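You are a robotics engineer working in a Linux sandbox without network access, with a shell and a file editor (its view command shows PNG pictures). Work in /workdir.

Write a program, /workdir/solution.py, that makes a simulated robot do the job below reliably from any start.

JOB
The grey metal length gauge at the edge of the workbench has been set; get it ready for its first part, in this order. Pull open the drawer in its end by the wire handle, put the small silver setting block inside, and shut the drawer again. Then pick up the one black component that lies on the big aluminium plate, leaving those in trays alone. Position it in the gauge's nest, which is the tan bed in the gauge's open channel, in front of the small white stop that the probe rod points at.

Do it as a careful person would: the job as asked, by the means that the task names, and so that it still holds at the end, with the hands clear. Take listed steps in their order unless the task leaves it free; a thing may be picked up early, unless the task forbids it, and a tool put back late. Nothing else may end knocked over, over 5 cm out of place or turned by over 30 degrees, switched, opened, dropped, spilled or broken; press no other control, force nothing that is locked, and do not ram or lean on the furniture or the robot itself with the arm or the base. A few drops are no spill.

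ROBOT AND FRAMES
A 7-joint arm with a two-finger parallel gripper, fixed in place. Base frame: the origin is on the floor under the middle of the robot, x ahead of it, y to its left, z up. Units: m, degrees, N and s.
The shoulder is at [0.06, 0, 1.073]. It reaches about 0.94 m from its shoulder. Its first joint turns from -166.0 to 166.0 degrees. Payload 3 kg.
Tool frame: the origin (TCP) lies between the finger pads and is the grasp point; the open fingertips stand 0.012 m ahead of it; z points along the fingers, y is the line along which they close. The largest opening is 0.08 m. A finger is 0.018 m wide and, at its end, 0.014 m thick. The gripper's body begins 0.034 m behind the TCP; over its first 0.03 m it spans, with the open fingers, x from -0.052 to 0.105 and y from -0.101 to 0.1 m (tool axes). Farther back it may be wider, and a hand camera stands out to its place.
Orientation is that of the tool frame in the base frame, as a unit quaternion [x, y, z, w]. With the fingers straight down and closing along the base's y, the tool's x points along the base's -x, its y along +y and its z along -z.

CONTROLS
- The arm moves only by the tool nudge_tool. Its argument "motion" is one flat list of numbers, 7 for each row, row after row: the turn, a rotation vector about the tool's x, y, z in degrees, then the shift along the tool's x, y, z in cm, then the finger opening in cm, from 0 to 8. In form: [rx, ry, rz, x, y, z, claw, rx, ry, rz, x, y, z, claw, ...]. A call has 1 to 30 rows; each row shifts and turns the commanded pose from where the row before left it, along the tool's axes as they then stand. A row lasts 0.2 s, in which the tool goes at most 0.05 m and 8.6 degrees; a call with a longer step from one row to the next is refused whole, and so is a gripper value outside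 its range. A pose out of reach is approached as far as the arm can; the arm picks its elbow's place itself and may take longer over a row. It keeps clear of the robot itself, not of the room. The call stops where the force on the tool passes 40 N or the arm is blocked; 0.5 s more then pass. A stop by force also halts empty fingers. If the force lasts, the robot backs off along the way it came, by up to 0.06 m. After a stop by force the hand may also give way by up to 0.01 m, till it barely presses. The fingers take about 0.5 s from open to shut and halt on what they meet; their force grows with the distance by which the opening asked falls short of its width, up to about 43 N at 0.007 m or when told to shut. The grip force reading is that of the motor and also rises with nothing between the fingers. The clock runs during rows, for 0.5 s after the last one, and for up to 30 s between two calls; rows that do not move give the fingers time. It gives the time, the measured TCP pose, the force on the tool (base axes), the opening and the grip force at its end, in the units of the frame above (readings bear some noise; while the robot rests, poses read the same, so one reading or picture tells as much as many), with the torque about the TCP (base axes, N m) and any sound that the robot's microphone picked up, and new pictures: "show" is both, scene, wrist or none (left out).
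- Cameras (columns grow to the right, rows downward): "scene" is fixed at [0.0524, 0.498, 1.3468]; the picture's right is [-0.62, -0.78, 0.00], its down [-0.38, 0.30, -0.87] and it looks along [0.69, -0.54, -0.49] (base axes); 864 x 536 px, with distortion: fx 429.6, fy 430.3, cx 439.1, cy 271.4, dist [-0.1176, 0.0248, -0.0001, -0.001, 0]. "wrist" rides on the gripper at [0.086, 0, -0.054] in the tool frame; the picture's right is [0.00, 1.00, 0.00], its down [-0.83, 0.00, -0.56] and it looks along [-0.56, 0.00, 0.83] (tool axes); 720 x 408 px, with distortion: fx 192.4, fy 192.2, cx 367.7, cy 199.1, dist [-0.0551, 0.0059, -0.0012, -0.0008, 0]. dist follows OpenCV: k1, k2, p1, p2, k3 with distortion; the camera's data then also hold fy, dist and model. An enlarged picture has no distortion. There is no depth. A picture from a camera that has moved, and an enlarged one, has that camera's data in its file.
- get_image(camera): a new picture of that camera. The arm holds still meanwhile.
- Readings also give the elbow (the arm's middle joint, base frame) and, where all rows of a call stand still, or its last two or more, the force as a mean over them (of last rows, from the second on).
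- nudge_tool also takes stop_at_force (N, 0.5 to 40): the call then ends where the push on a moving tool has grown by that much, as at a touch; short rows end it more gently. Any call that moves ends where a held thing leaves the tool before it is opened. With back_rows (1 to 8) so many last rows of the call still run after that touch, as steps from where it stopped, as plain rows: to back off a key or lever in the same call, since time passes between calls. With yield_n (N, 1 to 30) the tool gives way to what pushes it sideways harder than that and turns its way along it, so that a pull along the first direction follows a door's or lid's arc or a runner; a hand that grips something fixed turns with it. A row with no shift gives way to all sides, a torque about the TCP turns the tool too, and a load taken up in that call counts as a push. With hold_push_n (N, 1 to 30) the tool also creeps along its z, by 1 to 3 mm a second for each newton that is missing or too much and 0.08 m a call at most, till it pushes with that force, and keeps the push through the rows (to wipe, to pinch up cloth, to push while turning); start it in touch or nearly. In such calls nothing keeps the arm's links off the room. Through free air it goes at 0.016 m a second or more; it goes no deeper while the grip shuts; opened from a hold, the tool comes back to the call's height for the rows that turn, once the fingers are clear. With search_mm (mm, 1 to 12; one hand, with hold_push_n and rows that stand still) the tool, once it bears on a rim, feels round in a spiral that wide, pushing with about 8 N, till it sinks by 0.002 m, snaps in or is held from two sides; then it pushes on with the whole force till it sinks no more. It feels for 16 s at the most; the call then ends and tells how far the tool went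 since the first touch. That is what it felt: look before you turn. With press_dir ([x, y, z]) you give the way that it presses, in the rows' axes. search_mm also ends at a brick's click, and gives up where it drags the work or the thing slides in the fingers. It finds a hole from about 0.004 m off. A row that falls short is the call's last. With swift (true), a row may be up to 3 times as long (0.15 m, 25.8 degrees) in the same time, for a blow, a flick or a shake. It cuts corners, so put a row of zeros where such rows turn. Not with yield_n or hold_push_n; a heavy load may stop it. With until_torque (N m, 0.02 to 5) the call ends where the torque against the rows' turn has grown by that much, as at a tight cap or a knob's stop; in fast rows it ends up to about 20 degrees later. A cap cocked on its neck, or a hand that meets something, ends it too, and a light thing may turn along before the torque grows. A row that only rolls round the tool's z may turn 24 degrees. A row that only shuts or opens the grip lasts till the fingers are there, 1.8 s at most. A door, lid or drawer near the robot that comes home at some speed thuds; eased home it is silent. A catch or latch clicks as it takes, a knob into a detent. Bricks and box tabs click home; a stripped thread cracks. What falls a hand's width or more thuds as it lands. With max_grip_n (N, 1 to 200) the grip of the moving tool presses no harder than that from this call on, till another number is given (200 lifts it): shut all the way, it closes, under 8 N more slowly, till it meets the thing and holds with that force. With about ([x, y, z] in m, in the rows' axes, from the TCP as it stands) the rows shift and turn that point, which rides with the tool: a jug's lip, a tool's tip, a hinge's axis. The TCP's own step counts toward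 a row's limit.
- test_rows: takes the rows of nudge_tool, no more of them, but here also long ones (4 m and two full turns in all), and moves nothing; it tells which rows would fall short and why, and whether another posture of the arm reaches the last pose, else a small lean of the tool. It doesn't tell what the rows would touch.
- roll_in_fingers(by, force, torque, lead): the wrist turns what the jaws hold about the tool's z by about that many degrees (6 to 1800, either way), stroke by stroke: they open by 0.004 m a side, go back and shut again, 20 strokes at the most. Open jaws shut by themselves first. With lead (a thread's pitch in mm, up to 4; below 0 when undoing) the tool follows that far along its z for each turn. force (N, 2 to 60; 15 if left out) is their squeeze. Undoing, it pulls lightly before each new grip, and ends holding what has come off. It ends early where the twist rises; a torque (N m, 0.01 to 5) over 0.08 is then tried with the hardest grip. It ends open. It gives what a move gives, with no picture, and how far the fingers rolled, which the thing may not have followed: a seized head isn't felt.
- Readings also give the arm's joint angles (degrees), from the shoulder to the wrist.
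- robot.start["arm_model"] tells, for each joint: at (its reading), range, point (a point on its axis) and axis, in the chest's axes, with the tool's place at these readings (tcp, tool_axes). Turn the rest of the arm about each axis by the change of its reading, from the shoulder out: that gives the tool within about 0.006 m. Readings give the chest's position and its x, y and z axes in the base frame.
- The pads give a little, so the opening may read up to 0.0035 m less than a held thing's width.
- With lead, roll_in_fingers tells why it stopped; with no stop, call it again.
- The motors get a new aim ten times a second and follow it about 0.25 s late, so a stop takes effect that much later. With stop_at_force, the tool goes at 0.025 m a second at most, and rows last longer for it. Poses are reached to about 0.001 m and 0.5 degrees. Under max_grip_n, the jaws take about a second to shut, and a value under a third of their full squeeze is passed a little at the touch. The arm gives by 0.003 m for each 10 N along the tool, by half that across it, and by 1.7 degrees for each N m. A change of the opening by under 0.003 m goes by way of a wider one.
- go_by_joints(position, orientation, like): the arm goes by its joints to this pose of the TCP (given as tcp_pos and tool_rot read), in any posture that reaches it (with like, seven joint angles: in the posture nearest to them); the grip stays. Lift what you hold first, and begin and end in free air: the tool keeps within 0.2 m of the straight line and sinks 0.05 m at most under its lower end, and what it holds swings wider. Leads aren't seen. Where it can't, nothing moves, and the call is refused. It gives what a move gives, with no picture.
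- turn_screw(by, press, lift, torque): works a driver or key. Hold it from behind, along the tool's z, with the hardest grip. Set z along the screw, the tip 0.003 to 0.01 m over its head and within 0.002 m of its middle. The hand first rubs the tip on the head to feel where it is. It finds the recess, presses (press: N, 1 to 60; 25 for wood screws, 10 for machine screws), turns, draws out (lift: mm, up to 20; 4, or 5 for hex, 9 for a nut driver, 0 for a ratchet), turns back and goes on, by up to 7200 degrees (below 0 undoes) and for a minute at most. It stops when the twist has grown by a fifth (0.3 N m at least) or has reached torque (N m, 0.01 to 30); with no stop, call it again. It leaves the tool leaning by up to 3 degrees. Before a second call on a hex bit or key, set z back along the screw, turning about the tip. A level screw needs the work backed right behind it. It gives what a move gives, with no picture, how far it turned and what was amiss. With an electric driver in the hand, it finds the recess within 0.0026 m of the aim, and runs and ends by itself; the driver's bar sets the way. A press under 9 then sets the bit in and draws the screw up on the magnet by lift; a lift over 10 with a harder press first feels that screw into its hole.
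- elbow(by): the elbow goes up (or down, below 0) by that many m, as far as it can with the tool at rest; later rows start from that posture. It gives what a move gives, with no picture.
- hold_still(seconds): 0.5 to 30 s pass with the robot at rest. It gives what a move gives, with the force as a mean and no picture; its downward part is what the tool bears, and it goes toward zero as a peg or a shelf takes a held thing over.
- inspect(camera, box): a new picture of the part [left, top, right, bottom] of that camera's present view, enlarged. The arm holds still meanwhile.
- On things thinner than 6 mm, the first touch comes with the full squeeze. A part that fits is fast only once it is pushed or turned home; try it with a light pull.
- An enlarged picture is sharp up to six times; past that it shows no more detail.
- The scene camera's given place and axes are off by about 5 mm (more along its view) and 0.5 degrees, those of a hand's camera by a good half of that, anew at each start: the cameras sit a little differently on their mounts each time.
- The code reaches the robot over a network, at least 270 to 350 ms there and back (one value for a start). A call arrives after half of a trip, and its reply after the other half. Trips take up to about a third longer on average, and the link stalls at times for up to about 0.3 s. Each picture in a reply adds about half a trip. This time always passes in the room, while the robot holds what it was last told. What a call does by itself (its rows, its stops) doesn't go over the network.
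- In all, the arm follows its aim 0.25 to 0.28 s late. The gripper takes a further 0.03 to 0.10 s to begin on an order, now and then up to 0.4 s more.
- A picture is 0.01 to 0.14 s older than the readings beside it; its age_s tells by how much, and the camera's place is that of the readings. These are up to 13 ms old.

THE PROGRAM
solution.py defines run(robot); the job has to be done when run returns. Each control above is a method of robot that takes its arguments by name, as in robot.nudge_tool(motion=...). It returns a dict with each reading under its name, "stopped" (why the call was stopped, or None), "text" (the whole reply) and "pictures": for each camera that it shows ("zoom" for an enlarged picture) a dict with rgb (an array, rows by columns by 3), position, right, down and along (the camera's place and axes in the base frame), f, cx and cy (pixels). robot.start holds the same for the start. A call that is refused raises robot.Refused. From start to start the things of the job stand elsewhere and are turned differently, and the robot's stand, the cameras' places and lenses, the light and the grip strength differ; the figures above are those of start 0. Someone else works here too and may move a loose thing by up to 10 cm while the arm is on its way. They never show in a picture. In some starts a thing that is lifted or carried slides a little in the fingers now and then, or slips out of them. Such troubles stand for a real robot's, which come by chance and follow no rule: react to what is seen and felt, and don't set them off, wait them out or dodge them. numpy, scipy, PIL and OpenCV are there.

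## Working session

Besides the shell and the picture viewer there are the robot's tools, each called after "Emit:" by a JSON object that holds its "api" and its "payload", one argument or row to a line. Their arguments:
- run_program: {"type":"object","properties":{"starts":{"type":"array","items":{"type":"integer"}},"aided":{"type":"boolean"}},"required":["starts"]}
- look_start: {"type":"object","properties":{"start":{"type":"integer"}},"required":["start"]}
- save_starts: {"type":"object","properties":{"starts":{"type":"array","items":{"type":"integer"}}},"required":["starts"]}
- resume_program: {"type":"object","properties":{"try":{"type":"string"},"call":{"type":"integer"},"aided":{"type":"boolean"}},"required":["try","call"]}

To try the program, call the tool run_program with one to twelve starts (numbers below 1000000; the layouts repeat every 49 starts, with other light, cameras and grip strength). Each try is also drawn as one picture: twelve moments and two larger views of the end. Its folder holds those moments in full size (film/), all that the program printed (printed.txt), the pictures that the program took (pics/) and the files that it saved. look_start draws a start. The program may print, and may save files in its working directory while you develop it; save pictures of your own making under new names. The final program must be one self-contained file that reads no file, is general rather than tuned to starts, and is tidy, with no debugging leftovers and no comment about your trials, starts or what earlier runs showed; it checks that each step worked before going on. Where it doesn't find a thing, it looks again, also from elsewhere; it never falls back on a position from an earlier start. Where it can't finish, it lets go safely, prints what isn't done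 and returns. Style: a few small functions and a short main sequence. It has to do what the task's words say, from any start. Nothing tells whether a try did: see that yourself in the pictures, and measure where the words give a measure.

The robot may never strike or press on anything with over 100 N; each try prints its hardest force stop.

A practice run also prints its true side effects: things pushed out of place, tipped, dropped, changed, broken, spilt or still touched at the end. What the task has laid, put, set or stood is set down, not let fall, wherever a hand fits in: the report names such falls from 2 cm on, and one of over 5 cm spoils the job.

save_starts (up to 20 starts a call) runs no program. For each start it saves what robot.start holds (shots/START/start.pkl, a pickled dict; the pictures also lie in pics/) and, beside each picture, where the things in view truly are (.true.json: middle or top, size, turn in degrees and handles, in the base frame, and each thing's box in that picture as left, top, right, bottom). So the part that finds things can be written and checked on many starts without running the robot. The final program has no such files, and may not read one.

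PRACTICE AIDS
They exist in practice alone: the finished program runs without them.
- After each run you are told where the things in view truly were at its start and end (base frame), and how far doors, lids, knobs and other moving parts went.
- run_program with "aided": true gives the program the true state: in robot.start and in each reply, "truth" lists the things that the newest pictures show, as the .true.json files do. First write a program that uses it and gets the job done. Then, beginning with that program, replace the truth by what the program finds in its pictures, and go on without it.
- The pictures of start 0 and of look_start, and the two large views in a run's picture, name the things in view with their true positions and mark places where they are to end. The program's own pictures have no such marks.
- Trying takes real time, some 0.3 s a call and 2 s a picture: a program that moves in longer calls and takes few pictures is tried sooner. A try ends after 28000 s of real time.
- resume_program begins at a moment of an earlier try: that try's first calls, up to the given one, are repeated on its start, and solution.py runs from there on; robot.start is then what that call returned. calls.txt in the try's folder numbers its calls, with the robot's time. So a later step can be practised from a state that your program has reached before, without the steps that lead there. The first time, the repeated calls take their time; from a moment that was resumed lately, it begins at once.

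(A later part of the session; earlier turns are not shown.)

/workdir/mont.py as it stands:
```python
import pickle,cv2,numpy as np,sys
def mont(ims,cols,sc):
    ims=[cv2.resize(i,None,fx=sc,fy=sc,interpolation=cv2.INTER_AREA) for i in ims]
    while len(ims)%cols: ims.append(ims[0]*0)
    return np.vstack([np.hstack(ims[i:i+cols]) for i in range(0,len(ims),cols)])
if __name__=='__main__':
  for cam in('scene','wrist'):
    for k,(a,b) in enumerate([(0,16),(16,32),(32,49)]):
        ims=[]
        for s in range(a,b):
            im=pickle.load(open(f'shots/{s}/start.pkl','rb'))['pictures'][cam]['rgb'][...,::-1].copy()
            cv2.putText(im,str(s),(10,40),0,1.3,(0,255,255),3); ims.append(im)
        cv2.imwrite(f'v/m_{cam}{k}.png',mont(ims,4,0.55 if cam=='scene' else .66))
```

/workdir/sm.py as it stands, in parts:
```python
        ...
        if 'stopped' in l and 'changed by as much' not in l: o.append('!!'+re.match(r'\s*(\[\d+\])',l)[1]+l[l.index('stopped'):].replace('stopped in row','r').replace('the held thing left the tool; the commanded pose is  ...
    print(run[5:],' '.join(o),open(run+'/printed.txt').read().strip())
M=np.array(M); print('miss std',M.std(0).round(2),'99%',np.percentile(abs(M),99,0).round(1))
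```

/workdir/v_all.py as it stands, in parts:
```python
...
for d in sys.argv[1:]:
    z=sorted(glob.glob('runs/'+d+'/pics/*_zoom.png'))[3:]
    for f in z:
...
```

```bash
cd /workdir && cat > v_tray.py <<'EOF'
import sys,glob,cv2,os,numpy as np
from mont import mont
ims=[]
for d in sorted(sum([glob.glob(f'runs/{r}_start*') for r in sys.argv[1:]],[])):
    z=sorted(glob.glob(d+'/pics/*_zoom.png'))
    def tan(f):
        im=cv2.imread(f).astype(float); h,w=im.shape[:2]; c=im[int(h*.25):int(h*.8),int(w*.42):int(w*.58)].mean((0,1)); s=im[int(h*.05):int(h*.15),int(w*.42):int(w*.58)].mean((0,1))
        return np.log(c[2]/c[0])-np.log(s[2]/s[0])
    k=next((i for i in range(4,len(z)) if tan(z[i])>.22),0)
    for k in (k-1,-1):
        im=cv2.imread(z[k]); im=cv2.resize(im,(400,227)); cv2.putText(im,d.split('start')[1]+' '+os.path.basename(z[k])[:3],(5,22),0,.7,(0,255,255),2); ims.append(im)
    print(d, repr(open(d+'/printed.txt').read()))
cv2.imwrite('v/a.png',mont(ims,4,1))
EOF
python3 v_tray.py 077
```

```text
runs/077_start8002 ''
runs/077_start8006 ''
runs/077_start8011 ''
runs/077_start8015 ''
runs/077_start8018 'Not done: put the component in the nest. Reason: the component was not found.\n'
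runs/077_start8024 ''
runs/077_start8027 ''
runs/077_start8031 ''
runs/077_start8036 ''
runs/077_start8039 ''
runs/077_start8043 ''
runs/077_start8048 ''
```

View /workdir/v/a.png

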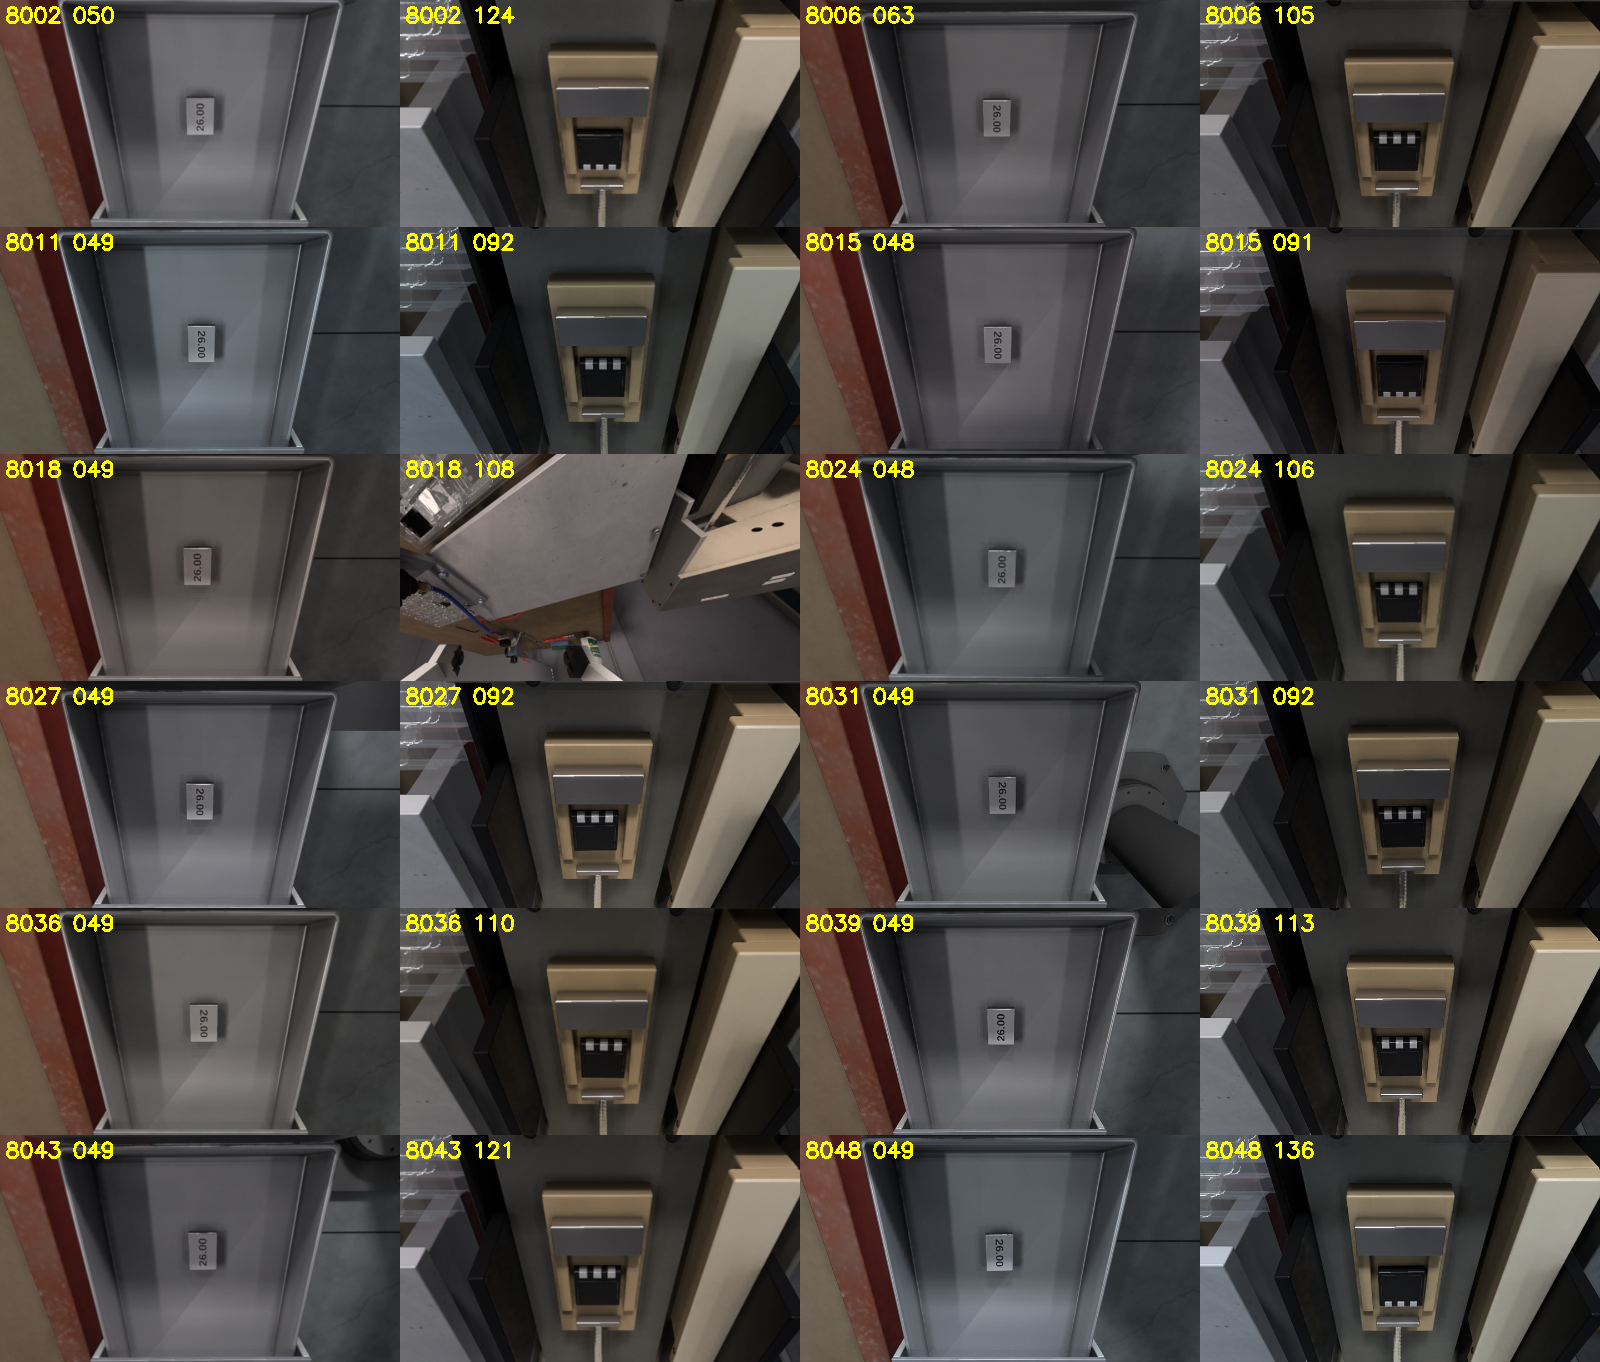

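```bash
cd /workdir && python3 - <<'EOF'
import glob,cv2,os,numpy as np
rows=[]
sel={8006:(3,8),8002:(7,14),8024:(7,14),8036:(7,14),8039:(7,14),8043:(7,14),8048:(7,14)}
for s,(a,b) in sel.items():
    z=sorted(glob.glob(f'runs/077_start{s}/pics/*_zoom.png')); print(s,len(z))
    ims=[]
    for f in z[a:b]:
        im=cv2.resize(cv2.imread(f),(280,159),interpolation=cv2.INTER_AREA); cv2.putText(im,f'{s} '+os.path.basename(f)[:3],(5,16),0,.5,(0,255,255),1); ims.append(im)
    while len(ims)<7: ims.append(ims[0]*0)
    rows.append(np.hstack(ims))
cv2.imwrite('v/a.png',np.vstack(rows))
EOF
for s in 8002 8006 8024 8036 8039 8043 8048; do echo $s $(awk '{d=$2-p; p=$2; if(NR>22) printf "%s%.1f ", ($4=="inspect"?"|":""), d}' runs/077_start$s/calls.txt); done
```

```text
8006 12
8002 14
8024 12
8036 12
8039 12
8043 14
8048 14
8002 4.6 1.5 |0.3 1.7 4.0 1.0 1.6 5.0 6.5 1.6 1.0 1.2 2.0 1.2 1.2 |0.3 1.8 4.4 1.7 1.6 1.2 1.0 5.8 5.4 2.0 1.0 1.8 5.0 1.5 |0.3 1.7 2.3 |0.3 7.0 1.2 |0.3 5.0 4.0 3.8 1.0 1.4 1.3 1.7 |0.4 4.8 1.2 |0.3 2.6 3.9 1.0 1.6 4.0 3.1 1.7 1.0 1.2 1.2 2.2 |0.3 4.5 1.2 |0.3 2.1 3.8 1.0 1.6 2.8 3.2 1.6 1.0 1.2 1.5 1.7 1.4 |0.3 2.4
8006 2.7 1.4 |0.4 1.7 3.7 1.0 1.7 1.1 1.2 1.4 1.3 |0.4 2.1 1.5 |0.3 1.8 3.9 1.1 1.6 2.7 6.3 1.6 1.1 1.2 1.9 1.8 1.2 |0.4 1.9 4.5 1.6 1.9 1.2 1.1 5.9 5.6 2.2 1.1 1.8 4.9 1.4 |0.4 1.8 2.5 |0.3 3.7 1.3 |0.3 2.2 4.1 1.0 1.7 4.0 3.7 2.0 1.1 1.3 1.4 1.8 1.4 |0.4 2.4
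8024 2.4 1.4 |0.4 1.8 4.1 1.1 2.0 2.7 6.5 1.7 1.0 1.3 1.8 1.3 1.5 |0.4 1.8 4.5 1.8 1.8 1.2 1.1 5.9 5.4 2.2 1.0 1.9 4.9 1.4 |0.4 1.8 2.2 |0.4 4.6 1.3 |0.3 2.4 4.0 1.0 1.9 3.4 2.7 1.6 1.1 1.2 1.5 1.8 1.4 |0.4 2.5 1.6 1.5 |0.3 2.2 3.4 1.1 1.1 1.2 1.5 1.7 1.4 |0.4 2.5
8036 2.6 1.8 |0.4 1.8 3.7 1.1 2.0 2.3 6.3 1.6 1.2 1.3 2.2 1.8 1.2 |0.5 1.8 4.5 1.9 1.7 1.4 1.0 6.0 5.9 2.1 1.0 2.0 4.9 1.5 |0.4 1.8 2.3 |0.4 4.3 1.3 |0.4 3.0 4.0 1.0 2.0 3.4 3.0 1.6 1.2 1.3 1.3 2.3 |0.3 4.9 1.5 |0.4 2.3 3.8 1.1 2.1 2.7 3.6 1.6 1.2 1.3 1.5 1.5 1.5 |0.4 2.4
8039 3.8 1.4 |0.4 1.8 4.0 1.1 1.8 4.1 5.8 1.7 1.0 1.3 1.8 1.8 1.2 |0.3 1.9 4.4 1.7 1.6 1.2 1.1 5.8 6.0 2.4 1.0 1.9 4.8 1.5 |0.3 1.7 2.2 |0.4 4.3 6.2 2.1 1.4 |0.3 3.1 4.1 1.0 2.3 2.9 3.1 1.7 1.0 1.2 1.5 6.0 |0.4 5.0 1.2 |0.3 2.1 4.1 1.0 1.9 2.6 3.2 1.7 1.1 1.2 1.4 1.6 1.4 |0.5 2.4
8043 2.3 1.5 |0.4 1.9 4.0 1.1 2.4 2.4 5.9 1.8 1.1 1.3 2.1 1.3 1.4 |0.3 2.1 4.5 1.7 1.7 1.3 1.1 6.0 6.3 2.3 1.1 2.0 4.9 1.4 |0.5 1.8 2.3 |0.4 4.4 5.4 2.2 1.4 |0.3 1.7 2.0 5.7 1.6 |0.4 4.5 1.3 |0.5 2.9 3.9 1.1 1.9 3.7 3.0 1.7 1.1 1.2 1.4 2.1 |0.3 5.0 1.3 |0.4 2.2 3.9 1.1 2.0 2.8 3.1 1.8 1.0 1.3 1.5 2.1 1.6 |0.5 2.5
8048 2.7 1.6 |0.4 2.0 3.9 1.1 2.1 2.9 6.2 1.6 1.1 1.3 1.9 1.8 1.3 |0.3 1.9 4.5 1.7 1.7 1.4 1.1 6.0 5.9 2.1 1.1 1.9 4.9 1.5 |0.5 1.7 2.6 |0.4 8.7 6.8 1.7 2.1 1.3 |0.5 7.3 4.2 4.1 1.2 1.5 1.5 2.1 6.9 1.7 1.9 |0.3 4.9 6.8 1.3 2.2 1.2 |0.5 3.0 4.0 1.0 2.1 3.4 2.9 1.6 1.2 1.4 1.3 1.9 5.9 1.9 |0.4 4.5 1.3 |0.4 2.1 4.1 1.2 2.1 2.8 3.7 1.7 1.0 1.5 1.5 1.3 1.5 |0.5 2.3
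```

View /workdir/v/a.png

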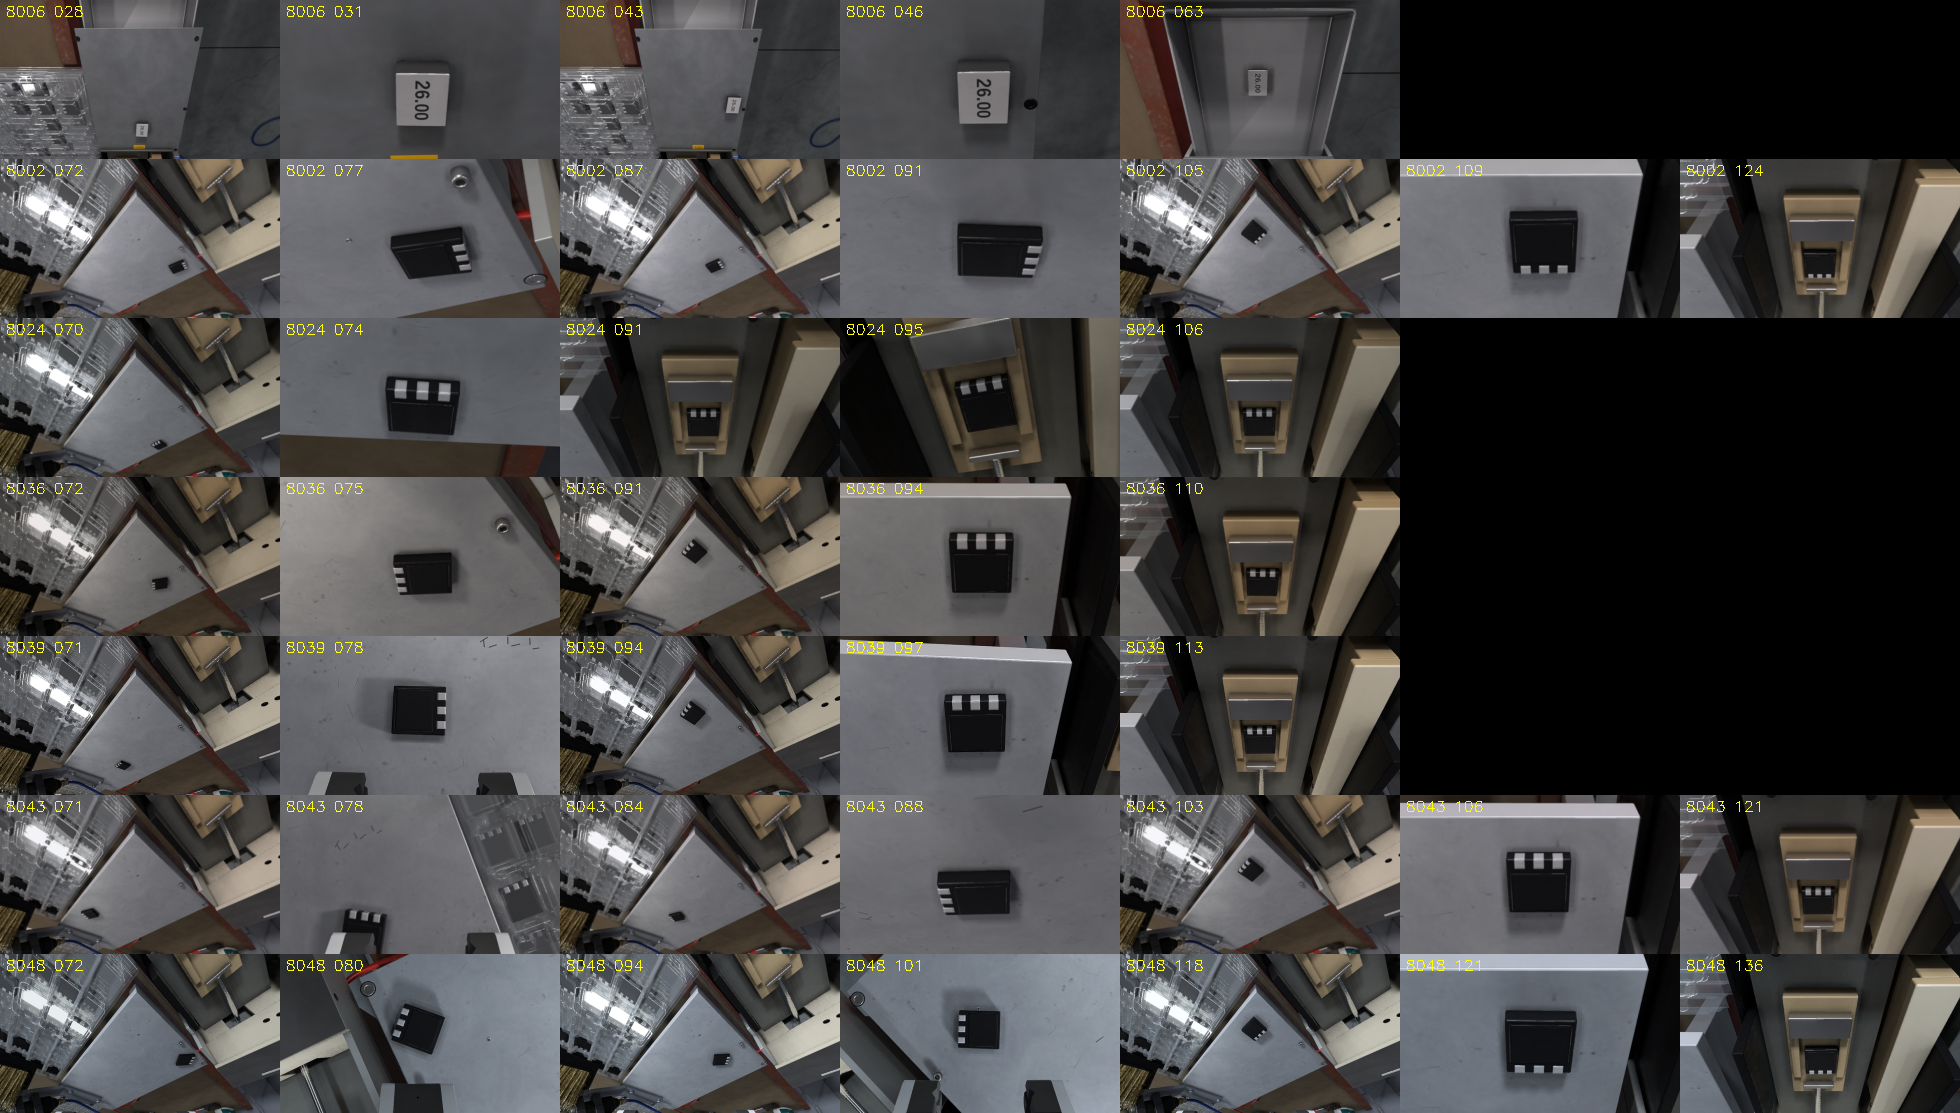

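```bash
cd /workdir && cmp solution.py runs/077_start8048/solution.py && echo same && grep -nE "open\(|pickle|truth|log\(f|np\.load|imread" solution.py; awk 'length>120' solution.py | wc -l; python3 -c "import solution; print(solution.run)"
```

```text
same
0
<function run at 0x7f8e7c45fba0>
```

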